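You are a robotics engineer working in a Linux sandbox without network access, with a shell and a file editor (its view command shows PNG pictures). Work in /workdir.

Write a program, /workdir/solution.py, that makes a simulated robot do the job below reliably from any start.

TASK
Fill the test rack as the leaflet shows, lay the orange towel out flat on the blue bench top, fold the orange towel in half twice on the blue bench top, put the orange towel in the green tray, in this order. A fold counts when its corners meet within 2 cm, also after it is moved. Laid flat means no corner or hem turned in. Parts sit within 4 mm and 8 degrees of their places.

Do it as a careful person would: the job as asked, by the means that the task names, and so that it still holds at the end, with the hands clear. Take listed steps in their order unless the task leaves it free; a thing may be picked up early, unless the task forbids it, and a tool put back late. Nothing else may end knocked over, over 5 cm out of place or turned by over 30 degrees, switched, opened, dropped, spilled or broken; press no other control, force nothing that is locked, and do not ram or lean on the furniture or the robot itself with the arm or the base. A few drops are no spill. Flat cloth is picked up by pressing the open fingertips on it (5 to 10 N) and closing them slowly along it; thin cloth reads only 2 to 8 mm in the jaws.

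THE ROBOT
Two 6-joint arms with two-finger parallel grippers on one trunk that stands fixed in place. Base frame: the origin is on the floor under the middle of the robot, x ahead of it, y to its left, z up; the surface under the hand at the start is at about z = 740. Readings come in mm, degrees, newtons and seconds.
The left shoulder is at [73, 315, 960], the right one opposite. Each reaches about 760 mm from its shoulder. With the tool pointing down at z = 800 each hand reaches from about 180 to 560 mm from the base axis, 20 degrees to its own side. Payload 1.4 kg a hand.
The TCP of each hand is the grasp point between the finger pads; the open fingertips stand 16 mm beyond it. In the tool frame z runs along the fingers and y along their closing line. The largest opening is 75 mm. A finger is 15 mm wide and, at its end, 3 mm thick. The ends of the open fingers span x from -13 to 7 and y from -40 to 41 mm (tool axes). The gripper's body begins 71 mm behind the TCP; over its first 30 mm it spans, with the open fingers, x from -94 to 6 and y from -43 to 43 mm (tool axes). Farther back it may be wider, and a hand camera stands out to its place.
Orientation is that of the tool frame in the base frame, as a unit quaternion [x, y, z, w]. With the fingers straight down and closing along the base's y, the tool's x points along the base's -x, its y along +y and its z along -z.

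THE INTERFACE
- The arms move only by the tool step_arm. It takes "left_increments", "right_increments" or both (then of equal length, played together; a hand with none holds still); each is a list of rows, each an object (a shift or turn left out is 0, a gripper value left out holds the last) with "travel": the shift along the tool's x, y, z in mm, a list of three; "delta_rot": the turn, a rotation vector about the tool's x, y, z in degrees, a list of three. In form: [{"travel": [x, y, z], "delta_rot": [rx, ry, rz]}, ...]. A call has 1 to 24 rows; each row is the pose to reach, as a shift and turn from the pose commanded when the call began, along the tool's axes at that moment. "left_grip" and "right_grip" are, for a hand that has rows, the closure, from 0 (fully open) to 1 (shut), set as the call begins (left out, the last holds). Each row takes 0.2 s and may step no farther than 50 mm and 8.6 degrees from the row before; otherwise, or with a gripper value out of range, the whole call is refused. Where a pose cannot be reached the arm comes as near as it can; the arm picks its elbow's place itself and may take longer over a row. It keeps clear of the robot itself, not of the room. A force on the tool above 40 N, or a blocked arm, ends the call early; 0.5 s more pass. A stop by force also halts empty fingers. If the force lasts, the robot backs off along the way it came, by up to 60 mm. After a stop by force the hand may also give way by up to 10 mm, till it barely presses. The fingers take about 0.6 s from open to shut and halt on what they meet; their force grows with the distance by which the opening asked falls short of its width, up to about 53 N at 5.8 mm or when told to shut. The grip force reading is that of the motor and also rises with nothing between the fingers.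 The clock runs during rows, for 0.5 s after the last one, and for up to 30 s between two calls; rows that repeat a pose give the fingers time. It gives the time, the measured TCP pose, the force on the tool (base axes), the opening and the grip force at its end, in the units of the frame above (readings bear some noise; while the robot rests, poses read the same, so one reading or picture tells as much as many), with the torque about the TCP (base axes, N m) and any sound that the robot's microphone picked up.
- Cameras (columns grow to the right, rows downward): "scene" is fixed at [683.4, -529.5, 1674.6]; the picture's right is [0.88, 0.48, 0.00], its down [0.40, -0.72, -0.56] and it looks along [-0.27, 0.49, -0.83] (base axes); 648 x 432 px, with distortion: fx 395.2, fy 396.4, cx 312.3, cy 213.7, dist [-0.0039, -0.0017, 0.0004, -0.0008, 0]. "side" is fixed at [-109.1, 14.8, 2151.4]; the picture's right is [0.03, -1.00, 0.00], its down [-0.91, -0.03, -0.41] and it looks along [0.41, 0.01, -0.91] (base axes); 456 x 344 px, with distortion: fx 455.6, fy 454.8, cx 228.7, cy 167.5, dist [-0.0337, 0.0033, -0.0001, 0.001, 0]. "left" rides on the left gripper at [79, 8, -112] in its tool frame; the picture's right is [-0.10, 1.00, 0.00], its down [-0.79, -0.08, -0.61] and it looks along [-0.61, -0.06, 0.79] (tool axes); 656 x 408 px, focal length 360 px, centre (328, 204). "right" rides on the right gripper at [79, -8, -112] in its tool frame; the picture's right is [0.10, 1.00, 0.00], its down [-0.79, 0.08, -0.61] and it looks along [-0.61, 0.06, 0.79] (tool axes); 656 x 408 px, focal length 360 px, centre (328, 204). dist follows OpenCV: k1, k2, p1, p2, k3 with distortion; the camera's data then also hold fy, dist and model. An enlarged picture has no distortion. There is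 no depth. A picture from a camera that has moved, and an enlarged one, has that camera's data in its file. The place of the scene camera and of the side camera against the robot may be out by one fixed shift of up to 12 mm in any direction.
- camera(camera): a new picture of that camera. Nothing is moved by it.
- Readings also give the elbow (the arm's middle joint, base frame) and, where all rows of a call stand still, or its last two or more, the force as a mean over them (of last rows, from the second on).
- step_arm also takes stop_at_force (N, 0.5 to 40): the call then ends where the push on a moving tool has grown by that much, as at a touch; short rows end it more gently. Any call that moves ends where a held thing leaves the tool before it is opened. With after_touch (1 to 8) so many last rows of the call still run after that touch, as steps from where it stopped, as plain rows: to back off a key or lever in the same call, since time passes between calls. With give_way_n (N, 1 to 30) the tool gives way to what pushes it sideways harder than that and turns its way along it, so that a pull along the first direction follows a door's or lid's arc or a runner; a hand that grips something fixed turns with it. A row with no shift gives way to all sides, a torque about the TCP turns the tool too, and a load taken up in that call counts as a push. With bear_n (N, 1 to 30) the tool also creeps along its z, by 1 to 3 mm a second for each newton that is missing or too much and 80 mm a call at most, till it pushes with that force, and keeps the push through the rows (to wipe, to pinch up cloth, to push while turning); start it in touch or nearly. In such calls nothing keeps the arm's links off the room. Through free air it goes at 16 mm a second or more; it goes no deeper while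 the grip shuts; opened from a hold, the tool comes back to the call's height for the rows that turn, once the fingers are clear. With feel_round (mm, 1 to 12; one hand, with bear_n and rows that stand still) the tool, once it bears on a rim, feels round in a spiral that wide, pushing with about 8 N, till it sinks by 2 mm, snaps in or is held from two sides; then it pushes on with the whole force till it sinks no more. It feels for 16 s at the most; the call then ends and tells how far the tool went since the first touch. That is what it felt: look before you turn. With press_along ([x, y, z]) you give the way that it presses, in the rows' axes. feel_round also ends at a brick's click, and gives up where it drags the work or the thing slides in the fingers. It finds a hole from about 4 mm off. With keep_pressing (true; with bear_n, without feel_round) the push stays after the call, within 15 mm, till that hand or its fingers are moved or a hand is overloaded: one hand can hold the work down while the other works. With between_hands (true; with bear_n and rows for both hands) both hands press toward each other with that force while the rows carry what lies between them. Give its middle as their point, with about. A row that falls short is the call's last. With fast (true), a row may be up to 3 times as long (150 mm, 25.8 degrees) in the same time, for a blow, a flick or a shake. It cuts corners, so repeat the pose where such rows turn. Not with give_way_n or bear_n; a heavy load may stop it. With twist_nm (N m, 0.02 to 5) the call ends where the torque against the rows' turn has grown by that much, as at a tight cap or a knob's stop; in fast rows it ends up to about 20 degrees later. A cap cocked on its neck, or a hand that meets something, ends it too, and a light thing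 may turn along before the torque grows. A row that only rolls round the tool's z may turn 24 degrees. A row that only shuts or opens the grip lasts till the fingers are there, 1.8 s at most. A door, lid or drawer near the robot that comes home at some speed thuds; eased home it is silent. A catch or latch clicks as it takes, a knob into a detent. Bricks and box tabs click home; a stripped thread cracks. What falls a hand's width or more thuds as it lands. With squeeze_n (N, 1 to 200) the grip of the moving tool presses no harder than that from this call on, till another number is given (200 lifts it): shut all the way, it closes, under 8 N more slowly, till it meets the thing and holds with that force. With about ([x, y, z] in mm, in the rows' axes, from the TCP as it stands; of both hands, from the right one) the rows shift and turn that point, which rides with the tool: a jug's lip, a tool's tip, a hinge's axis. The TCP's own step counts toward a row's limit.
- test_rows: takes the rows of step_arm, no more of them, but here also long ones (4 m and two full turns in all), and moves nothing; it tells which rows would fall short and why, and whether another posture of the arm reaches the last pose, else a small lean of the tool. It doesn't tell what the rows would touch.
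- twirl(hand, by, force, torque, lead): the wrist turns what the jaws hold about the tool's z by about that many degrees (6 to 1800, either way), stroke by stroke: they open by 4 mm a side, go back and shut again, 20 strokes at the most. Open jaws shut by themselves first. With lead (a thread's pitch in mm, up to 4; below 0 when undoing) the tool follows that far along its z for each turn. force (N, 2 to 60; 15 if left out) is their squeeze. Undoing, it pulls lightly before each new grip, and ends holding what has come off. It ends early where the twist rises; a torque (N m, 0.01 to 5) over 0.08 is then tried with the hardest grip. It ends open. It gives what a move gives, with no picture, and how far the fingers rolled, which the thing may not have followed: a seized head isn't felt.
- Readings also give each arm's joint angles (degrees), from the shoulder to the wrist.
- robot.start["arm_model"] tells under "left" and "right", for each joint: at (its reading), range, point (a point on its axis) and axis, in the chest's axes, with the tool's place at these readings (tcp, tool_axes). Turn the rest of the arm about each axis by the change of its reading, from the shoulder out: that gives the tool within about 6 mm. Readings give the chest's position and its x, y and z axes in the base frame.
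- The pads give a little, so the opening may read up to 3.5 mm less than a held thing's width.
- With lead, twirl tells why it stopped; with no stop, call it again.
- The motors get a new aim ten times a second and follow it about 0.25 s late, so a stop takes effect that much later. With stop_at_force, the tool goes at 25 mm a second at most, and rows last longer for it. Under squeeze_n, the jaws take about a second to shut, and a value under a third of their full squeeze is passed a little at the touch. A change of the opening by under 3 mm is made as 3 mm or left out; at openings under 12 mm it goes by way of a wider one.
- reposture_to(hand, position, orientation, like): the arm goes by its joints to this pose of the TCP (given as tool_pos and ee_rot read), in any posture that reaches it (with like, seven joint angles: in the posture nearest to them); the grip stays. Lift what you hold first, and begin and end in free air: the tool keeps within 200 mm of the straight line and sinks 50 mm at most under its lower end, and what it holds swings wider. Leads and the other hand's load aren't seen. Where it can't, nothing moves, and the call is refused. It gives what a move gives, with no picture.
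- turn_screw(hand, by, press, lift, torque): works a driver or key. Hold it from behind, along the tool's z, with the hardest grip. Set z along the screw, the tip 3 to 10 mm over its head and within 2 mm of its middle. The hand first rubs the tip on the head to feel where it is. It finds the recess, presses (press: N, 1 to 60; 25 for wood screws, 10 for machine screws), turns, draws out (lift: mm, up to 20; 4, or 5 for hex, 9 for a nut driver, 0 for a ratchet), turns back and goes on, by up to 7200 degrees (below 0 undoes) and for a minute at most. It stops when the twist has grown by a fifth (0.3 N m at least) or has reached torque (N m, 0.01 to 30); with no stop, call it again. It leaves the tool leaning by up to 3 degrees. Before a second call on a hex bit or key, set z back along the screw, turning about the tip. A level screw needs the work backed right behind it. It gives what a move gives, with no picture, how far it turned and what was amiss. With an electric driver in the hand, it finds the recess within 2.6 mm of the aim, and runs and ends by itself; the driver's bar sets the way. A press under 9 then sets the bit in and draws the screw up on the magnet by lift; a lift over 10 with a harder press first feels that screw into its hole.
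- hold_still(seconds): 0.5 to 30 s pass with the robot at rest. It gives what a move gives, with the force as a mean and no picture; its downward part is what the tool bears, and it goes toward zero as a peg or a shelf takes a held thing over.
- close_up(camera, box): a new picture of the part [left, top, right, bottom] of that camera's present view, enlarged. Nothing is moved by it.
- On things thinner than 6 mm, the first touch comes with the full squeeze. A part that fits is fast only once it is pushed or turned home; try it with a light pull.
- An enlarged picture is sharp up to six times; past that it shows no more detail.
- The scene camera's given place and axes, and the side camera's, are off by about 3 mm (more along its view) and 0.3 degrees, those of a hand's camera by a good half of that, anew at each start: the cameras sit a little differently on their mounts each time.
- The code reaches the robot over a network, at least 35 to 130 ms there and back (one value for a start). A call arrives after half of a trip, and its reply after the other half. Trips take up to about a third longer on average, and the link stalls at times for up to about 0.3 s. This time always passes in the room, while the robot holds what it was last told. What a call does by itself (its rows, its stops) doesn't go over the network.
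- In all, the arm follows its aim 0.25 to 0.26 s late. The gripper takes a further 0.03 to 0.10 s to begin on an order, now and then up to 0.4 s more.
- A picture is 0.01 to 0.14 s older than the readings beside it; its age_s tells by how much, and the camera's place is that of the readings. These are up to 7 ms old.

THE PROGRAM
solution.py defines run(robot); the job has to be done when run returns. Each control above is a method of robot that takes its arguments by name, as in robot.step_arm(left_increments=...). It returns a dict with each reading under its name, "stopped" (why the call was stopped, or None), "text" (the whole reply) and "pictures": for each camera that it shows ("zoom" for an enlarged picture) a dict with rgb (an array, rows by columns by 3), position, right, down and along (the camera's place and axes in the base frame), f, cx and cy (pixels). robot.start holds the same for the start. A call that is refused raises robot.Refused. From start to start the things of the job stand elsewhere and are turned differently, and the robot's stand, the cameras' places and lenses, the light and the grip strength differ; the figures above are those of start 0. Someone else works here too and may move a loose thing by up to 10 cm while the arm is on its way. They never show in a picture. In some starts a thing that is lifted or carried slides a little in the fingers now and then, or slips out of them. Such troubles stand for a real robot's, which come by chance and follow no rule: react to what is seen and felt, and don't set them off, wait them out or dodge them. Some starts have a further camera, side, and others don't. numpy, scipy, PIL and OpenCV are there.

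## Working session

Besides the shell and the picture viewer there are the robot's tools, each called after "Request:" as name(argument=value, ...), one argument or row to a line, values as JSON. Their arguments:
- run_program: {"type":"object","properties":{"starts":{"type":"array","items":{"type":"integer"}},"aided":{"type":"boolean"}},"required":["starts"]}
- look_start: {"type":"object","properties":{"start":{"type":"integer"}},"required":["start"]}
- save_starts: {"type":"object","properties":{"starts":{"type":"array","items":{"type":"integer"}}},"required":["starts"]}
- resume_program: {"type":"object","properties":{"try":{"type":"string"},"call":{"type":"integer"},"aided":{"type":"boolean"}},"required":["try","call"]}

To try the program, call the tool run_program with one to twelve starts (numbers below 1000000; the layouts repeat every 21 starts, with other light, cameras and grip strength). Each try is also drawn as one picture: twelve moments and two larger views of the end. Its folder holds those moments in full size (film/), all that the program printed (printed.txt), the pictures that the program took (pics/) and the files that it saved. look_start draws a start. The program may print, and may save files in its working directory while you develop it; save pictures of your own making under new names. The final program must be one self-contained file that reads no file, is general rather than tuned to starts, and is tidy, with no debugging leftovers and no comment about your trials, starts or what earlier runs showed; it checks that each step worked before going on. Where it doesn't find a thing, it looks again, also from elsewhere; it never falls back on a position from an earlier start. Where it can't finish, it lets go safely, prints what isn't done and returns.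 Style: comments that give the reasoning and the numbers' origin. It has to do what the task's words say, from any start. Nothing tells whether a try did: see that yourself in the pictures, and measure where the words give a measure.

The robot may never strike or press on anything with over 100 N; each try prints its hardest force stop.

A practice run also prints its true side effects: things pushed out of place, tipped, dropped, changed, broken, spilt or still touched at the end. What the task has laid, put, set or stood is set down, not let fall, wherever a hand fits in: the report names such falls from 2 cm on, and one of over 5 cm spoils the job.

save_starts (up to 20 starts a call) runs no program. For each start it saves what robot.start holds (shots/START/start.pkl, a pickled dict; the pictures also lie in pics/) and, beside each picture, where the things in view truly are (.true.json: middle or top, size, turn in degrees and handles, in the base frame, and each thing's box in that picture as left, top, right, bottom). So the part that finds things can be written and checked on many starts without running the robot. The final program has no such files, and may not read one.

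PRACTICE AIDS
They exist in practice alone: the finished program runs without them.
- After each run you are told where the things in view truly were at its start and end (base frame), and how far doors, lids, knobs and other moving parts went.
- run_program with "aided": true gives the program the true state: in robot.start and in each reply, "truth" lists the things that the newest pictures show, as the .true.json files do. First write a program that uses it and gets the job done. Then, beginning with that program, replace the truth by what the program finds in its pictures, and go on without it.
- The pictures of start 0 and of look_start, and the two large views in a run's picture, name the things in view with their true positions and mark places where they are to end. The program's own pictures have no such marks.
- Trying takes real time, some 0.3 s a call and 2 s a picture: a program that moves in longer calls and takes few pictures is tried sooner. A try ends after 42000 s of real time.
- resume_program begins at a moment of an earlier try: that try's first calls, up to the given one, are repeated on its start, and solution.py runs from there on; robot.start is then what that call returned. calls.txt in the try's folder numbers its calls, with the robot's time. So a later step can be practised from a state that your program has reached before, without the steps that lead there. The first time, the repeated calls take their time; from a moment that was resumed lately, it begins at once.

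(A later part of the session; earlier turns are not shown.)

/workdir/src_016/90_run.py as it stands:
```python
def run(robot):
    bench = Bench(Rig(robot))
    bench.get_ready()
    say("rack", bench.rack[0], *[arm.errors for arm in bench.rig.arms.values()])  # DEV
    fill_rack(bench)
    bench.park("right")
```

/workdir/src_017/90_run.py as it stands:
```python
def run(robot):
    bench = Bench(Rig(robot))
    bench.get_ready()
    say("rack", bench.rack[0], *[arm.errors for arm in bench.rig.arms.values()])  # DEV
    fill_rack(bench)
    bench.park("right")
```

View /workdir/v/p.png

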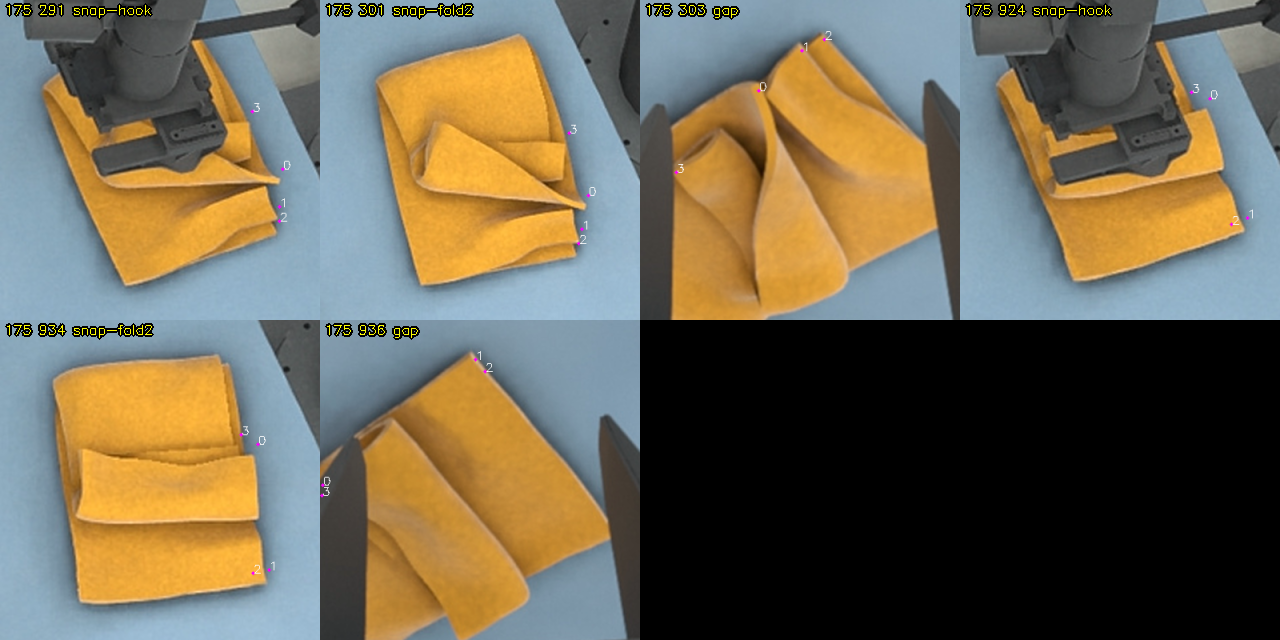

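```bash
cd /workdir && wc -l src/*.py && cat build.sh && cat src/85_fold.py
```

```text
   171 src/00_head.py
   257 src/10_vision.py
   284 src/20_motion.py
    66 src/30_calibrate.py
   149 src/40_items.py
   366 src/50_bench.py
   279 src/60_rack.py
   408 src/70_cloth.py
   251 src/80_towel.py
   269 src/85_fold.py
    75 src/90_run.py
  2575 total
#!/bin/bash
# build.sh [exp files...] : dev build; build.sh final : final program
cd /workdir
if [ "$1" = final ]; then cat src/*.py | grep -v '# DEV$' > solution.py
else (cat src/*.py | sed 's/^def run(robot)/def main(robot)/'; cat exp/dev.py "$@") > solution.py; fi
python3 -m py_compile solution.py && wc -l solution.py
# ------------------------------------------------------------------ folding

CORNERS_MEET = 20.5     # the brief's 2 cm; the pictures make the gap a little larger than it is
REFOLDING = 700         # the time it takes to lay out and fold the towel anew


def steady_poses(bench, hand, *stations):
    """Poses for a pinch and for the stations after it, each a spot and the way the hand is
    turned.  All have the same least lean that reaches them: a change would twist the towel."""
    arm = bench.rig.arms[hand]
    for lean in range(0, 45, 2):
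        poses = [touching(spot, turned @ tool_axes(0, lean)) for spot, turned in stations]
        needed = poses + [shifted(poses[0], -give(hand, poses[0], PRESS) * UP), look_from(poses[0])]
        if all(arm.reaches(pose, 1.5) for pose in needed):
            return poses
    raise Trouble(f"the {hand} hand can't reach the towel where it lies")


def check_unmoved(shift):
    if norm(shift) > 25:
        raise Trouble("the towel is not where it was seen")


def hem_spot(outline, first, second):
    """The spot 22 mm inside the middle of a short hem, which may be bowed, and the turn
    that faces the towel.  The hem's corners are near two points, given clockwise.
    The spot lies 3 mm into the far half: as the lower layer, it has the longer way round."""
    first, second = outline.tip(first)[0], outline.tip(second)[0]
    along, middle = unit(second - first), (first + second) / 2 + [3, 0]
    inward = along[::-1] * [1, -1]
    hem = outline.border[norm(outline.border - middle) < 60]
    if not len(hem):
        raise Trouble("the towel's hem is not straight")
    hem = hem[abs((hem - middle) @ along).argmin()]
    say("hem", first, second, "bow", round((hem - middle) @ inward), "true", np.int32(tw()["own_corners"]).tolist())  # DEV
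    return flat(middle + ((hem - middle) @ inward + 22) * inward, BENCH_Z + LAYER), rot_z(heading(inward))


def fold_lengthwise(bench, place, outline):
    """Lift the flat towel by the middles of its short hems and lay it down with the fold
    ahead.  Its own weight brings the corners together.  The strip is laid far enough to
    the left for the left hand to reach its right end."""
    spots, poses, ends = {}, {}, {}
    for hand, corners in zip(SIDE, outline.corners().reshape(2, 2, 2)):
        view = look_at_spot(bench, hand, *steady_poses(bench, hand, hem_spot(outline, *corners)))
        spot, facing = hem_spot(view, *corners)
        check_unmoved(spot - hem_spot(outline, *corners)[0])
        # Pinched askew, the upper layer comes to lie 5 mm to the left; see shift_upper_layer.
        spots[hand] = spot, rot_z(14) @ facing
    gap = norm(spots["left"][0] - spots["right"][0]) + 4
    for hand, side in SIDE.items():
        end = flat([place[0] + 20, max(place[1], 95) + side * gap / 2], BENCH_Z + 20)
        poses[hand], ends[hand] = steady_poses(bench, hand, spots[hand], (end, rot_z(-90 * side)))
    if len(pinch(bench, poses, 56)) < 2:
        raise Trouble("the hands do not catch the towel's hems")
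    hang(bench, ends, X, 135, 190, step=20)
    draw_out(bench, ends, X, 135, 190)
    let_go(bench, list(SIDE), 56)
    return look_over(bench, 2)


def arch(start, end, parts):
    """Stations of the left hand on a half ellipse, 120 mm high.  That is lower than the
    half strip is long, so the other half is never lifted."""
    return [{"left": shifted(blend(start, end, (1 - np.cos(angle)) / 2), 120 * np.sin(angle) * UP)}
            for angle in np.pi * parts]


def strip_corner(bench, corner, facing, side):
    """One of the strip's near corners, measured from close by; side is 1 for the left one."""
    view = look_at_spot(bench, "left", *steady_poses(bench, "left", (corner + facing @ [10, -10 * side, 0], facing)), 3)
    seen = flat(view.tip(corner[:2])[0], corner[2])
    check_unmoved(seen - corner)
    say("corner", corner[:2], seen[:2], "true", np.int32(tw()["own_corners"]).tolist(), *pairs())  # DEV
    return seen


def shift_upper_layer(bench, corner, facing):
    """Pinch a pleat in the strip's upper layer at its left corner, which draws that layer to the left until the
    lower one follows, 10 mm behind.  In the second fold the lower layer is the outer one, whose way is longer
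    by pi layers, 19 mm; this shares that out between its two ends.  Returns where the corner has got to."""
    arm = bench.rig.arms["left"]
    for _ in range(2):
        pose, = steady_poses(bench, "left", (corner + facing @ [26, -26, 0], facing))
        carry(bench, {"left": shifted(pose, 60 * UP)}, free=False)
        alone = pinch(bench, {"left": pose}, 38, LIGHT_PRESS) and arm.width < THICK     # wider jaws catch both layers
        bench.rig.grip(["left"], 48, 2, squeeze_n=200)
        carry(bench, {"left": shifted(pose, 60 * UP)}, step=20, free=False)
        corner = strip_corner(bench, corner + facing @ [0, 10, 0], facing, 1)
        if alone:
            break
    return corner


def fold_across(bench, place, outline):
    """Turn the strip's right end over onto its left end, like a page.

    The hand stays upright, so the end arrives rolled back under the fingers.  It is set
    down short, where the new fold still stands in a loop, and drawn on until that is taut.
    Brushed open, the corners then lie 83 mm beyond the fingers (measured in pictures)."""
    rig = bench.rig
    lying, turning = flat(outline.corners()[[0, 3]], BENCH_Z + 2 * LAYER)
    facing = rot_z(heading(lying - turning) - 90)
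    lying = shift_upper_layer(bench, strip_corner(bench, lying, facing, 1), facing)
    turning = strip_corner(bench, turning + facing @ [-5, 12, 0], facing, -1)
    facing = rot_z(heading(lying - turning) - 90)       # drawn by a corner, the strip has turned a little
    across, along, _ = facing.T

    def short_of(corner, short, height, inset=70):
        """A spot over the strip, on its middle line unless another inset is given."""
        return flat(corner + inset * across - short * along, BENCH_Z + height)

    # The pleat in the jaws draws the strip along by about 25 mm.
    start, end, _ = steady_poses(bench, "left", (short_of(turning, -39, 2 * LAYER), facing),
                                 (short_of(lying, 141, 44), facing), (short_of(lying, 60, 30), facing))
    if not pinch(bench, {"left": start}, 56, 9) or rig.arms["left"].width < THICK - 1:
        raise Trouble("the left hand does not catch both layers")
    carry(bench, *arch(start, end, np.linspace(0.05, 0.6, 11)), step=30, free=False)
    # Turned a little, the camera sees where the lying end has got to.  If its
    # corner is out of the picture, the tip that shows is a point of the same hem.
    top = rig.arms["left"].goal
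    carry(bench, {"left": touching(fingertips_of(top), rot_z(20) @ top[1])}, free=False)
    drawn = (flat(Outline(bench, 3).add(rig.look("left"), in_the_open=True).tip(lying[:2])[0]) - lying) @ facing
    note("top")  # DEV
    lying = lying + facing @ np.clip(drawn, [-12, -40, 0], [-2, -5, 0])
    say("lying", drawn[:2], lying[:2], "true", np.int32(tw()["own_corners"]).tolist())  # DEV

    def over(short, height, inset=66):      # further out than it was taken: the lower layer's corner lies further in
        return {"left": touching(short_of(lying, short, height, inset), end[1])}

    carry(bench, *arch(start, over(116, 44)["left"], np.linspace(0.6, 1, 9)), step=30, free=False)
    carry(bench, over(95, 38), over(83, 35), step=15, free=False)
    check_pinch(rig, ["left"])
    rig.grip(["left"], MAX_OPENING, 2, squeeze_n=200)
    carry(bench, over(83, 80), free=False)
    snap("hook")  # DEV
    # The four layers are 24 mm high, the rolled end 40 to 48 mm.  A corner may need a stroke of its own.
    for inset in (67, 30):
        carry(bench, over(161, 80, inset), free=False, left_grip=1)
        carry(bench, over(158, 22, inset), over(60, 24, inset), over(30, 80, inset), step=15, free=False)
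        say("brushed", *stack())  # DEV
    DEV["lying"] = lying  # DEV
    return look_over(bench, 4)


# Opening and tilt of the right hand as one finger pins the packet, 21 mm up, while the
# other slides along the bench and under the fold; last, the jaws shut on the four layers.
SCOOP = (60, 20), (48, 26), (38, 34), (29, 46), (8, 46)
# The fingertips' way in the tray's frame, and the hand's tilt: in line early, so that the packet
# trails straight; over the rim; on until its tail has dropped in; and down with the fold.
INTO_TRAY = (295, 34, 0), (215, 38, 0), (150, 80, 0), (80, 80, 0), (0, 56, 0), (-78, 36, 0), (-68, 28, 46)


def move_packet(bench, place, outline):
    """Take the packet by its second fold and draw it over the rim into the tray.

    A plain pinch would draw the layers over one another, and so would letting them hang.
    So the hand scoops, and then stands upright: the lowest layer, outermost in the bend,
    is then the only taut one, and the others ride on it."""
    if not see_tray(bench):
        raise Trouble("the tray is not to be seen")
    rig, tray, box = bench.rig, bench.tray[0], outline.rectangle()[0]

    def stations(view):
        local = placed(inverse(box), flat(view.border))
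        pin = placed(box, [0, local[abs(local[:, 0]) < 12, 1].min(initial=0) + 38, 21])
        turns = [box[1] @ rot_x(tilt) for _, tilt in SCOOP]
        return [(pin - opening / 2 * turned[:, 1], turned) for (opening, _), turned in zip(SCOOP, turns)]

    seen = stations(look_at_spot(bench, "right", *steady_poses(bench, "right", stations(outline)[0]), 2))
    check_unmoved((seen[0][0] - stations(outline)[0][0]) / 2)     # from afar, the high fold seems farther out
    say("pin", stations(outline)[0][0], seen[0][0], "in tray frame", placed(inverse(tray), seen[-1][0]))  # DEV
    way = [(placed(tray, [0, y, z]), tray[1] @ rot_x(tilt)) for y, z, tilt in INTO_TRAY]
    poses = steady_poses(bench, "right", *seen, way[-1])
    scoop, upright = poses[:len(SCOOP)], way[-1][1].T @ poses[-1][1]
    press(bench, {"right": scoop[0]}, 4, right_grip=1 - SCOOP[0][0] / MAX_OPENING)
    # The sliding finger would jam if it still bore on the bench when it lies flatter.
    sunk = rig.arms["right"].goal[0] - scoop[0][0]
    for pose, (opening, _), part in zip(scoop[1:], SCOOP[1:], (0.9, 0.7, 0.4)):
        carry(bench, {"right": shifted(pose, part * sunk)}, free=False, right_grip=1 - opening / MAX_OPENING)
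        say("tips", [np.int32(placed(rig.arms["right"].pose, FINGER_END + [0, s * opening / 2, 0]) - flat(seen[-1][0])).tolist() for s in (-1, 1)], rig.arms["right"].force)  # DEV
    snap("scooped")  # DEV
    carry(bench, {"right": scoop[-1]}, free=False, right_grip=1, squeeze_n=45)
    rig.grip(["right"], 0, 3)
    snap("shut")  # DEV
    check_pinch(rig, ["right"])
    DEV["mid"] = tray[0] + [0, 100, 60]  # DEV
    way = [(flat(seen[-1][0], BENCH_Z + 34) + 6 * box[1][:, 1], box[1])] + way
    way = [{"right": touching(spot, turned @ upright)} for spot, turned in way]
    carry(bench, way[0], step=25, free=False)
    say("upright", np.int32(np.degrees(np.arcsin(rig.arms["right"].goal[1][:2, 2]))), np.int32(np.degrees(np.arcsin(way[0]["right"][1][:2, 2]))))  # DEV
    carry(bench, *way[1:3], step=25, free=False)
    snap("drawn")  # DEV
    carry(bench, *way[3:5], step=25, free=False)
    snap("rim")  # DEV
    carry(bench, *way[5:], step=25, free=False)
    snap("laid")  # DEV
    let_go(bench, ["right"], 45)
    see_tray(bench)
    return look_over(bench, 6)


def has_shape(outline, sides, slack):
    """Whether the towel fills a rectangle with about these sides that lies across the robot's front."""
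    box, seen = outline.rectangle()
    return (abs(seen - sides) < slack).all() and abs(heading(box[1][:, 0])) < 25 and outline.is_rectangle()


def corner_gap(picture, corner):
    """How far the top layer's corner lies from the farthest one that shows under it.  `corner` is
    the pose of the packet's near left corner; the top layer ends at the first dark hem."""
    plan = grid((-25, 125), (-150, 25), 1)

    def orange(layers):
        pixels = picture.project(placed(corner, flat(plan, layers * LAYER)))
        return pixels, sample(picture.colours["orange"], pixels) > 0.5

    pixels, cloth = orange(4.5)
    pieces = ndimage.label(ndimage.distance_transform_edt(cloth & ~dark_lines(picture, pixels, 11)) > 3)[0]
    middle = pieces[norm(plan - [100, -125]) < 20]
    if not middle.any():
        return np.inf
    top = plan[pieces == np.bincount(middle[middle > 0]).argmax()]
    top = top[(top @ [-1, 1]).argmax()] + [-1, 1]       # the hem's line hides its very tip
    under = plan[ndimage.binary_erosion(largest_patch(orange(2.5)[1]), iterations=2)]
    DEV["top"] = top  # DEV
    return max(norm(under[(under @ way).argmax()] - top) for way in ([-2, 1], [-1, 1], [-1, 2]))


def corners_meet(bench, outline, hand):
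    """Look at the packet's four corners from close by and from outside, where the hems show
    best.  Without the time to fold it anew, a packet is taken as it is."""
    box, sides = outline.rectangle()
    corner = flat(box_corners(box, sides)[0]), box[1]
    for yaw, lean in itertools.product((-45, -20, -70), (0, 10, 20, 28)):
        pose = look_from(touching(corner[0], tool_axes(yaw, lean)))
        if bench.rig.arms[hand].reaches(pose, 2) and bench.room(hand, pose) > 10:
            break
    else:
        print("The folded towel's corners can't be seen from close by.")
        return True
    bench.travel(hand, pose, MAX_OPENING)
    gap = corner_gap(bench.rig.look(hand), corner)
    note("gap", corner=corner)  # DEV
    say("GAP", hand, yaw, lean, round(gap, 1), *stack())  # DEV
    bench.park(hand)
    print(f"The folded towel's corners lie {gap:.0f} mm apart.")
    if gap >= CORNERS_MEET and not in_time(bench, REFOLDING):
        print("Not done: bringing them within 2 cm.  There is no time to fold it anew.")
        return True
    return gap < CORNERS_MEET


def is_strip(bench, outline):
    """The fold is round and the strip comes to lie bowed, which makes it wider than half the
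    towel.  It is longer or wider still if its layers have slid over one another."""
    return has_shape(outline, [153, 404], [11, 10])


def is_packet(bench, outline):
    return (has_shape(outline, [151, 211], [10, 14]) and bench.tray_distance(flat(outline.cells)).min() > 20
            and corners_meet(bench, outline, "left"))


def is_in_tray(bench, outline):
    """The second fold stands higher than the rest, so it seems to lie up to 20 mm farther out than it does."""
    inside = abs(placed(inverse(bench.tray[0]), flat(outline.border))[:, :2] + [0, 10]) < TRAY_HALF + [4, 10]
    return has_shape(outline, [156, 218], [15, 19]) and inside.all() and corners_meet(bench, outline, "right")
```

```bash
cd /workdir && cat src/90_run.py && cat exp/t6.py && cat exp/q1.py && cat exp/q3.py
```

```text
# ------------------------------------------------------------------ the job

# Each step with its check; a step starts from the towel's outline and returns the new one.
TOWEL_STEPS = [("laying the towel flat", spread_towel, lambda bench, outline: lies_flat(outline)),
               ("the first fold", fold_lengthwise, is_strip),
               ("the second fold", fold_across, is_packet),
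               ("putting the towel in the tray", move_packet, is_in_tray)]


def do_towel(bench, undone):
    """Go through the towel's steps.  One that fails is repeated if the towel still
    lies as it did before; otherwise the towel is laid out anew."""
    see_tray(bench)
    place, outline = work_place(bench), None
    say("place", place)  # DEV
    done = repeats = 0
    while done < len(TOWEL_STEPS):
        undone[:] = [name for name, _, _ in TOWEL_STEPS[done:]]
        if not done and not in_time(bench):
            raise Trouble("the time is up")
        try:
            if outline is None:
                outline = look_over(bench, 2 ** max(done - 1, 0))
                if done and not TOWEL_STEPS[done - 1][2](bench, outline):
                    done = repeats = 0
            name, step, check = TOWEL_STEPS[done]
            DEV.update(mid=place + 60 * UP, **choose(done))  # DEV
            say("STEP", name)  # DEV
            outline = step(bench, place, outline)
            report_step(bench, outline, done, place)  # DEV
            if not check(bench, outline):
                raise Trouble(f"{name} has not worked; it covers {outline.rectangle()[1].round()} mm")
            print(f"Done after {bench.rig.reply['time']:.0f} s: {name}.")
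            done, repeats = done + 1, 0
        except Trouble as trouble:
            print(f"Trying again: {trouble}.")
            say("TROUBLE", trouble)  # DEV
            put_down(bench, place)
            outline, repeats = None, repeats + 1
            if repeats > 3:
                done = repeats = 0
    undone.clear()


def run(robot):
    bench, undone = Bench(Rig(robot)), ["filling the rack"] + [name for name, _, _ in TOWEL_STEPS]
    DEV.update(rig=bench.rig, t0=time.time(), bench=bench)  # DEV
    try:
        try:
            bench.get_ready()
        except Trouble as trouble:
            print(f"Trying again: {trouble}.")
            bench.get_ready()
        say("rack", bench.rack[0], *[arm.errors for arm in bench.rig.arms.values()])  # DEV
        fill_rack(bench)
        undone.pop(0)
        keep("racked")  # DEV
        do_towel(bench, undone)
        undone.append("checking the rack")
        bench.review_rack()
        if len(bench.racked) < len(STEPS):
            fill_rack(bench)
        undone.clear()
    except Trouble as trouble:
        print(f"Giving up: {trouble}.  Not done: {', '.join(undone)}.")
        say("GIVE UP", trouble)  # DEV
        if undone[0] in (name for name, _, _ in TOWEL_STEPS):
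            put_down(bench, work_place(bench))
        with contextlib.suppress(Trouble):
            free_hands(bench)
    for hand in SIDE:
        with contextlib.suppress(Trouble):
            bench.park(hand)
    say("END", undone)  # DEV
    return bench  # DEV

import os, random
R = random.Random(os.urandom(4)); DEV.update(limit=6600)
def choose(done): return {}
def nose(bench, lying, facing, tag):
    p = bench.rig.look('left'); note('own-' + tag); G = placed((flat(lying), facing), flat(grid((50, 91), (-280, -150), 0.5), 15))
    o = sample(p.colours['orange'], p.project(G)) > 0.5; arm = bench.rig.arms['left']
    say('NOSE', tag, round(float(np.median(280 - 0.5 * o.argmax(1))), 1), 'tip', (fingertips_of(arm.pose) - flat(lying)) @ facing, arm.width, np.int32((corners() - flat(lying)) @ facing).tolist())
def corners(): return np.array(tw()['own_corners'])
def stack():
    "corners bottom to top, from their mean; distances"
    c = corners(); c = c[np.argsort(c[:, 2])]; d = norm(c[:, None, :2] - c[:, :2]); o = corners()[:, :2]
    return 'stack', np.int32(c - [*c[:, :2].mean(0), 740]).tolist(), 'cyc', np.int32(norm(o - np.roll(o, -1, 0))), 'max', round(d.max())
def pairs():
    c = corners(); out = []
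    for a, b in ((0, 3), (1, 2)):
        lo, hi = sorted((c[a], c[b]), key=lambda p: p[2]); out.append(np.int32(hi - lo).tolist())
    return 'top-bottom', out
def report(bench, o, tag):
    r, sides = o.rectangle(); note('look-' + tag); snap(tag); c = corners()
    say('RECT', tag, r[0][:2], round(heading(r[1][:, 0])), sides, 'area', round(o.share, 3), 'open', tw()['lies_open'], *(('true', np.int32(norm(c - np.roll(c, -1, 0)))) if tag == 'flat' else pairs() if tag == 'fold1' else stack()))
def peek(bench, hand, point, yaws, tag):
    for yaw in yaws:
        for lean in (0, 10, 20, 28):
            pose = shifted(touching(flat(point), tool_axes(yaw, lean)), 0); pose = shifted(pose, -70 * pose[1][:, 2] + 20 * UP)
            if bench.rig.arms[hand].reaches(pose, 2) and bench.room(hand, pose) > 10:
                bench.travel(hand, pose, 75); bench.rig.look(hand); note('peek-' + tag); bench.park(hand); return
def report_step(bench, o, done, place):
    tag = ['flat', 'fold1', 'fold2', 'tray'][done]
    DEV['done'] = (done + 1) % 4
    if done: report(bench, o, tag)
    keep(tag, o=o, place=place, lying=DEV.get('lying'))
    if done == 2: peek(bench, 'left', box_corners(*o.rectangle())[0], [-45, -20], tag)
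def late(): return time.time() - DEV['t0'] > DEV['limit'] + 2200 * (DEV.get('done', 0) > 0)
def in_time(bench): return not late()
job = main
def main(robot):
    bench = job(robot)
    while not late() and len(bench.racked) == len(STEPS):
        try: do_towel(bench, [])
        except Exception as t: say('TROUBLE', t if isinstance(t, Trouble) else traceback.format_exc()[-600:]); put_down(bench, work_place(bench))
DEV.update(limit=4200)
def late(): return time.time() - DEV['t0'] > DEV['limit'] + 1300 * (DEV.get('done', 0) > 0)
def job(robot):
    bench = quick(robot); DEV.update(bench=bench); keep('racked'); return bench

CORNERS_MEET = 99
def peek(*a): pass
DEV.update(limit=4900)
def late(): return time.time() - DEV['t0'] > DEV['limit'] + 500 * (DEV.get('done', 0) > 0)
TOWEL_STEPS.pop()
_rs = report_step
def report_step(bench, o, done, place):
    _rs(bench, o, done, place); DEV['done'] = (done + 1) % 3
```

```bash
cd /workdir && cat src/70_cloth.py
```

```text
# ---------------------------------------------------------- seeing the towel

TOWEL = np.array([275.0, 395.0])    # its sides and its thickness, measured in pictures
LAYER = 5.0
FINE = 2.0
PLAN = grid((120, 960), (-640, 860), FINE)


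def fine_cell_of(points):
    index = np.rint((points - PLAN[0, 0]) / FINE).astype(int)
    return tuple(np.clip(index, 0, np.array(PLAN.shape[:2]) - 1).T)


def rectangle_round(cells):
    """The pose of the smallest rectangle round some cells, with y along the
    longer side and pointing left, and the rectangle's sides."""
    middle, sides, yaw = cv2.minAreaRect(np.float32(cells))
    yaw = wrap(yaw + (90 if sides[0] > sides[1] else 0), 180)
    return (flat(middle), rot_z(yaw)), np.sort(sides) + FINE / 2


def box_corners(pose, sides):
    """Near left, far left, far right and near right."""
    return placed(pose, flat(sides / 2 * [(-1, 1), (1, 1), (1, -1), (-1, -1)], 0))[:, :2]


def dark_lines(picture, pixels, widest):
    """Where a map, given by its cells' pixels, shows dark lines up to so many cells wide.  A hem
    that lies on the cloth is 8 to 15 % darker than its surroundings, the weave 3 % at most."""
    light = cv2.GaussianBlur(np.log(sample(picture.smooth[..., 0], pixels) + 4), (0, 0), 0.8)
    return cv2.morphologyEx(light, cv2.MORPH_BLACKHAT, cv2.getStructuringElement(cv2.MORPH_ELLIPSE, (widest, widest))) > 0.06


class Outline:
    """The towel as seen from above: what a picture shows orange and none
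    shows bare, on a map at half the height of so many layers."""

    def __init__(self, bench, layers=1):
        self.z = BENCH_Z + layers * LAYER / 2
        self.orange, self.bare, self.lines = np.zeros((3,) + PLAN.shape[:2], bool)
        self.on_top = ndimage.binary_erosion(bench.top)[cell_of(PLAN)]
        self.cells = self.border = np.zeros((0, 2))
        self.sure = np.zeros(0, bool)   # which points of the border have bare ground beside them

    def add(self, picture, in_the_open=False):
        """Take in a picture.  `in_the_open` says that nothing stands between
        its camera and the towel, so that shadows count as bare too."""
        note("outline")  # DEV
        points = flat(PLAN, self.z)
        pixels, seen = picture.project(points), picture.sees(points)
        orange = seen & (sample(picture.colours["orange"], pixels) > 0.5)
        self.orange |= orange
        self.lines |= dark_lines(picture, pixels, 9) & ndimage.binary_erosion(ndimage.binary_closing(orange, iterations=2), iterations=3)
        bare = ~orange if in_the_open else sample(picture.colours["bench"] + picture.colours["green"], pixels) > 0.5
        self.bare |= seen & bare
        mask = ndimage.binary_closing(self.orange & ~self.bare & self.on_top, iterations=2)
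        mask = ndimage.binary_fill_holes(largest_patch(ndimage.binary_opening(mask)))
        if mask.sum() > 100:
            border = max(cv2.findContours(np.uint8(mask), cv2.RETR_EXTERNAL, cv2.CHAIN_APPROX_NONE)[0], key=len)
            border = tuple(border[:, 0, ::-1].T)
            self.cells, self.border = PLAN[mask], PLAN[border]
            disc = np.float32(norm(grid((-30, 31), (-30, 31), FINE)) <= 30)
            self.covered = cv2.filter2D(np.float32(mask), -1, disc / disc.sum())[border]
            self.sure = ndimage.binary_dilation((self.bare | ~self.on_top) & ~mask, iterations=6)[border]
        return self

    @property
    def share(self):
        """The share of the flat towel's area that it covers."""
        return len(self.cells) * FINE ** 2 / TOWEL.prod()

    def tips(self):
        """The points at which the outline comes to a tip, the sharpest first.
        At a true corner a quarter of the ground within 30 mm is covered."""
        covered = np.where(self.sure, self.covered, 1)
        return [self.border[k] for k in np.argsort(covered) if covered[k] < 0.4
                and k == np.where(norm(self.border - self.border[k]) < 25, covered, 1).argmin()]

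    def tip(self, near):
        """The tip nearest a point, and the direction of its bisector into the towel."""
        tip = min(self.tips(), key=lambda tip: norm(tip - near), default=None)
        if tip is None or norm(tip - near) > 110:
            raise Trouble("the towel's corner is not where it was")
        inward = unit(self.cells[norm(self.cells - tip) < 45].mean(0) - tip)
        close = self.border[norm(self.border - tip) < 10]
        return close[close @ inward < (close @ inward).min() + FINE].mean(0), inward

    def hem_share(self, start, end, slack):
        """On what share of the way from one point to another a hem shows.  It
        may be bowed, and pass the second point by `slack`."""
        edges = self.lines.copy()
        edges[fine_cell_of(self.border)] = True
        edges = ndimage.binary_dilation(edges, iterations=2)
        along, across = np.linspace(0.08, 0.8, 50)[:, None], unit(end - start)[::-1] * [1, -1]
        return max(edges[fine_cell_of(start + along * (end - start + miss * across)
                                      + 4 * along * (1 - along) * bow * across)].mean()
                   for miss in np.arange(-slack, slack + 1, 5) for bow in range(-24, 25, 4))

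    def rectangle(self):
        return rectangle_round(self.border)

    def is_rectangle(self):
        return self.share * TOWEL.prod() > 0.84 * self.rectangle()[1].prod()

    def corners(self):
        """Its near left, far left, far right and near right tip."""
        return np.array([self.tip(corner)[0] for corner in box_corners(*self.rectangle())])


def see_towel(bench, hands, layers=1):
    """The towel's outline, from the fixed cameras and from as many views of
    these hands as it takes to have seen all of it from near, with bare ground
    all round it, except where the other hand holds it."""
    rig, outline, close = bench.rig, Outline(bench, layers), np.zeros(PLAN.shape[:2], bool)
    for camera in rig.fixed:
        outline.add(rig.look(camera))
    used = {hand: np.zeros(len(viewpoints(hand)[0])) for hand in hands}
    searched = flat(CELLS[::12, ::12][bench.top[::12, ::12]])
    for _ in range(5):
        if len(outline.border):
            wanted = ~outline.sure | ~close[fine_cell_of(outline.border)]
            for hand in set(SIDE) - set(hands):
                wanted &= norm(outline.border - rig.arms[hand].goal[0][:2]) > 150
            if wanted.mean() < 0.08:
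                break
            points, weights = flat(outline.border[::8]), np.where(wanted[::8], 1, 0.1)
        else:
            points, weights = searched, np.ones(len(searched))
        scores = {hand: bench.views(hand, points, 560, 45) @ weights / (1 + used[hand]) / (
            1 + norm(viewpoints(hand)[0] - rig.arms[hand].goal[0]) / 2000) for hand in hands}
        for hand in sorted(hands, key=lambda hand: -scores[hand].max()):
            if OTHER[hand] in hands:
                bench.park(OTHER[hand])
            best = bench.go_to_view(hand, scores[hand])
            if best is not None:
                used[hand] += norm(viewpoints(hand)[0] - viewpoints(hand)[0][best]) < 100
                picture = rig.look(hand)
                outline.add(picture)
                close |= picture.sees(flat(PLAN))
                break
    if not len(outline.border):
        raise Trouble("the towel is not to be seen")
    bench.towel[:] = False
    bench.towel[cell_of(outline.cells)] = True
    return outline


def look_over(bench, layers=1):
    """The outline of the towel that lies free; both hands end parked."""
    outline = see_towel(bench, list(SIDE), layers)
    for hand in SIDE:
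        bench.park(hand)
    return outline


def find_tray(picture):
    """The tray's pose, or None if the picture does not show enough of it.  Its ground plan is green
    at the height of its rim and at that of its floor; the towel may part it into pieces."""
    def plan(z, *colours):
        points = flat(PLAN, z)
        return picture.sees(points) & (sample(sum(picture.colours[c] for c in colours), picture.project(points)) > 0.5)

    covered = plan(TRAY_TOP - 1, "green", "orange") & plan(BENCH_Z + 1, "green", "orange")
    pieces = ndimage.label(ndimage.binary_dilation(covered, iterations=7))[0] * (covered & plan(TRAY_TOP - 1, "green"))
    if pieces.any():
        pose, sides = rectangle_round(PLAN[pieces == np.bincount(pieces[pieces > 0]).argmax()])
        say("tray", pose[0], heading(pose[1][:, 0]), sides)  # DEV
        if (abs(sides + 5 - 2 * TRAY_HALF) < 10).all():     # its rounded edges take 5 mm
            return pose
    return None


def see_tray(bench):
    """Measure where the tray stands; it is looked for where it was, then all over the right
    half.  The green bottle must not be taken for a part of it.  Says whether it was found."""
    bench.park("left")
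    around = box_corners(bench.tray[0], 2 * TRAY_HALF + 50)
    for points in (around, CELLS[::12, ::12][(bench.top & (CELLS[..., 1] < 100))[::12, ::12]]):
        for picture in bench.scan("right", flat(np.repeat(points, 3, axis=0)), 700, 40, 3):
            note("tray")  # DEV
            pose = find_tray(bench.without_items(picture, bench.rack, 1.5))
            if pose is not None:
                bench.tray = pose, TRAY_HALF, 10
                return True
    return False


# -------------------------------------------------------- handling the towel

PRESS = 7.5         # the middle of the brief's 5 to 10 N
LIGHT_PRESS = 6     # with narrow jaws, this catches the top layer alone
FINGER_END = np.array([2.0, 0, 16])


def touching(spot, axes):
    """The pose at which the fingertips are at a spot."""
    return spot - axes @ FINGER_END, axes


def fingertips_of(pose):
    return placed(pose, FINGER_END)


def give(hand, pose, force):
    """How far the soft arm must be sent past a contact to press with a force.
    It yields 1 mm for each newton at 325 mm from its shoulder."""
    return force * max(norm(pose[0][:2] - shoulder(hand)[:2]) / 325, 0.9) ** 2


def yaw_of(pose):
    return heading(np.cross(pose[1][:, 1], UP))


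def leaning(bench, hand, pose):
    """The pose, leaned along the arm (or, failing that, also turned in line with it)
    by as little as brings it within reach and keeps the hand's body off the leaflet."""
    spot = fingertips_of(pose)
    out, gap = unit(flat(spot - shoulder(hand), 0)), min(12, bench.leaflet_distance(spot) - 15)
    for turned in np.linspace(0, wrap(heading(out) - yaw_of(pose)), 21):
        for lean in sorted(range(-30, 91, 2), key=abs):
            leaned = touching(spot, turn(lean * np.cross(out, UP)) @ rot_z(turned) @ pose[1])
            if (bench.rig.arms[hand].reaches(leaned, 1)
                    and bench.leaflet_distance(placed(leaned, hand_points(0))).min() > gap):
                return leaned
    raise Trouble(f"the {hand} hand can't reach {spot.round()}")


def carry(bench, *stations, step=40.0, **options):
    """Take one hand, or both in step, through stations: poses by hand."""
    last = {hand: bench.rig.arms[hand].goal for hand in stations[0]}
    paths = {hand: [pose] for hand, pose in last.items()}
    for station in stations:
        count = max(len(line(last[hand], station[hand], step)) for hand in last)
        for hand, path in paths.items():
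            path += [leaning(bench, hand, blend(last[hand], station[hand], (k + 1) / count)) for k in range(count)]
        last = station
    bench.rig.play({hand: eased(path)[1:] for hand, path in paths.items()}, **options)


def plan_touch(bench, hand, spot, yaw, opening, drag=0):
    """The pose with both fingertips on a spot, from which they can be moved on by `drag`,
    whose yaw is nearest the one wanted and which leans least; None if there is none."""
    arm = bench.rig.arms[hand]
    choices = itertools.product(yaw + np.arange(-180, 180, 10), (0, 8, 16, 24, 32, 40, -10))
    out = heading(spot - shoulder(hand))
    for turned, lean in sorted(choices, key=lambda c: abs(wrap(c[0] - yaw)) + abs(c[1])
                               + 0.05 * abs(wrap(c[0] - out))):
        pose = touching(spot, tool_axes(turned, lean))
        touches = pose, shifted(pose, drag)
        needed = [shifted(touch, -give(hand, touch, PRESS) * UP) for touch in touches] + [look_from(pose)]
        if (all(arm.reaches(end, 2) for end in needed) and bench.room(hand, look_from(pose)) > 5
                and all(bench.room(hand, touch, opening) > 5 for touch in touches)):
            return pose
    return None


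def look_from(pose):
    """From here the camera sees 50 mm all round the spot, past the open fingers."""
    return shifted(pose, -100 * pose[1][:, 2])


def look_at_spot(bench, hand, pose, layers=1):
    """The towel's outline as a hand sees it from just before it touches.  What
    is left of the hand's errors is then the same in the look and the touch."""
    bench.travel(hand, look_from(pose), MAX_OPENING)
    return Outline(bench, layers).add(bench.rig.look(hand), in_the_open=True)


def press(bench, poses, force, **options):
    """Bring the fingertips down on their spots.  Where they meet something
    much sooner or later than expected, the aim is set right."""
    rig, depths = bench.rig, {hand: give(hand, pose, force) for hand, pose in poses.items()}
    carry(bench, {hand: shifted(pose, 20 * UP) for hand, pose in poses.items()},
          {hand: shifted(pose, -depths[hand] * UP) for hand, pose in poses.items()}, step=15, free=False, **options)
    for _ in range(2):
        past = {hand: rig.arms[hand].pose[0][2] - rig.arms[hand].goal[0][2] for hand in poses}
        errors = {hand: past[hand] - np.clip(past[hand], depths[hand], 1.4 * depths[hand]) for hand in poses}
        say("  press", [(hand, round(float(past[hand]), 1), round(depths[hand]), rig.arms[hand].force) for hand in poses])  # DEV
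        if all(abs(errors[hand]) < 0.25 * depths[hand] for hand in poses):
            break
        carry(bench, {hand: shifted(rig.arms[hand].goal, errors[hand] * UP) for hand in poses}, free=False)


def pinch(bench, poses, opening, force=PRESS):
    """Press the fingertips on the towel and close them; returns the hands that caught it."""
    rig = bench.rig
    press(bench, poses, force, **{f"{hand}_grip": 1 - opening / MAX_OPENING for hand in poses})
    rig.grip(poses, 0, 6, squeeze_n=45)
    say("  closed", [(hand, rig.arms[hand].width, rig.reply[hand + "_gripper_force"]) for hand in poses])  # DEV
    missed = [hand for hand in poses if not holds_cloth(rig.arms[hand])]
    if missed:
        rig.grip(missed, opening)
    for _ in range(2):
        with contextlib.suppress(Trouble):      # the robot stops if the cloth slips out
            carry(bench, {hand: shifted(pose, 15 * UP) for hand, pose in poses.items()}, step=15, free=False)
            break
    return [hand for hand in poses if hand not in missed and holds_cloth(rig.arms[hand])]


def holds_cloth(arm):
    return 1.7 < arm.width < 30     # the brief: cloth reads 2 mm or more


def check_pinch(rig, hands):
    for hand in hands:
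        if not holds_cloth(rig.arms[hand]):
            raise Trouble(f"the {hand} hand does not hold the towel")


def pinch_corner(bench, hand, outline, near, turned=0, tries=((34, 56), (42, 56), (42, 72))):
    """Pinch the towel's corner that lies near a point, trying pairs of inset and opening.  Closing
    across the bisector folds the tip into the jaws, so that no flap hangs beside them."""
    arm = bench.rig.arms[hand]
    for inset, opening in tries:
        for looks in range(4):
            near, inward = outline.tip(near)
            pose = plan_touch(bench, hand, flat(near + inset * inward, BENCH_Z + LAYER), heading(inward) + turned, opening)
            if pose is None:
                raise Trouble(f"the {hand} hand can't get at the towel's corner")
            if looks and norm(look_from(pose)[0] - arm.goal[0]) < 40 and norm(turn_of(pose[1] @ arm.goal[1].T)) < 45:
                break
            outline = look_at_spot(bench, hand, pose)
        note("pinch", hand=hand, tip=near, inward=inward, pose=pose, opening=opening)  # DEV
        own = norm(np.array(tw()["own_corners"])[:, :2] - near)  # DEV
        caught = pinch(bench, {hand: pose}, opening, LIGHT_PRESS if opening < 44 else PRESS)
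        say("pinch", hand, "corner", own.argmin(), round(own.min()), "inset", inset, "open", opening, "in", round(heading(inward)), "yaw", round(yaw_of(pose)), "lean", round(np.degrees(np.arccos(min(1, -pose[1][2, 2])))), "w", arm.width, bool(caught))  # DEV
        if caught:
            return
    raise Trouble(f"the {hand} hand does not catch the towel's corner")


def tighten(bench, longest):
    """Move the hands apart until the cloth between them holds them back;
    returns the gap between their fingertips."""
    arms = bench.rig.arms
    while True:
        sent, gap = (np.subtract(*(fingertips_of(getattr(arm, name)) for arm in arms.values())) for name in ("goal", "pose"))
        say("  tighten", round(norm(sent)), round(norm(gap)))  # DEV
        if norm(sent) - norm(gap) > 14 or norm(gap) > longest:
            return norm(gap)
        carry(bench, {hand: shifted(arm.goal, 12 * SIDE[hand] * unit(sent)) for hand, arm in arms.items()}, free=False)
        check_pinch(bench.rig, SIDE)


def behind(pose, way, back, height):
    """The pose moved back against the way, with its fingertips at a height."""
    return touching(flat(fingertips_of(pose) - back * way, BENCH_Z + height), pose[1])


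def hang(bench, ends, way, length, run, step=40.0):
    """Lift the towel, which reaches `length` below the hands, clear of the
    bench, at the place from where it will be drawn along `way` to the `ends`."""
    start = {hand: behind(pose, way, run, length + 30) for hand, pose in ends.items()}
    risen = {hand: blend(bench.rig.arms[hand].goal, pose, 0.3) for hand, pose in start.items()}
    carry(bench, {hand: behind(pose, way, 0, length) for hand, pose in risen.items()}, start, step=step, free=False)
    check_pinch(bench.rig, ends)


def draw_out(bench, ends, way, length, run):
    """Lower the hanging towel and draw it along `way`, so that it trails behind
    the hands.  They sink slowly at first: slack would let the hem turn under."""
    def station(pose, part):
        low = fingertips_of(pose)[2] - BENCH_Z
        return behind(pose, way, (run - 30) * (1 - part), length - (length - low) * part * (0.35 + 0.65 * part))

    snap("hang")  # DEV
    parts = np.linspace(0, 1, int(np.hypot(run, length) / 22))
    carry(bench, *({hand: station(pose, part) for hand, pose in ends.items()} for part in parts), step=30, free=False)
    check_pinch(bench.rig, ends)
    snap("laid")  # DEV


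def let_go(bench, hands, opening=MAX_OPENING):
    """Open the jaws and draw the fingers back along themselves."""
    rig = bench.rig
    rig.grip(hands, opening, 2, squeeze_n=200)
    back = {hand: shifted(rig.arms[hand].goal, -45 * rig.arms[hand].goal[1][:, 2]) for hand in hands}
    carry(bench, back, {hand: shifted(pose, 50 * UP) for hand, pose in back.items()}, step=25, free=False)


def put_down(bench, place):
    """After trouble: lay down what the hands still hold, about the work place,
    and park them.  Returns the spots at which they were."""
    rig = bench.rig
    for hand, arm in rig.arms.items():
        if arm.astray:
            with contextlib.suppress(Trouble):
                rig.jump(hand, shifted(arm.pose, 10 * UP))
    ends = {}
    for hand, arm in rig.arms.items():
        spot = fingertips_of(arm.goal)
        if holds_cloth(arm) and spot[2] > BENCH_Z + 60:
            ends[hand] = held_at(np.clip(spot, place - [60, 170, 0], place + [80, 250, 0]), 30, yaw_of(arm.goal))
    if ends:
        with contextlib.suppress(Trouble):
            carry(bench, {hand: (at_height(pose[0], rig.arms[hand].goal[0][2]), pose[1]) for hand, pose in ends.items()},
                  ends, step=30, free=False)
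    spots = [fingertips_of(arm.goal) for arm in rig.arms.values()]
    for hand, arm in rig.arms.items():
        with contextlib.suppress(Trouble):
            rig.grip([hand], MAX_OPENING, 2, squeeze_n=200)
            carry(bench, {hand: (at_height(arm.goal[0], max(arm.goal[0][2], BENCH_Z + 130)), arm.goal[1])}, free=False)
    for hand in SIDE:
        with contextlib.suppress(Trouble):
            bench.travel(hand, PARKED[hand])
    return spots
```

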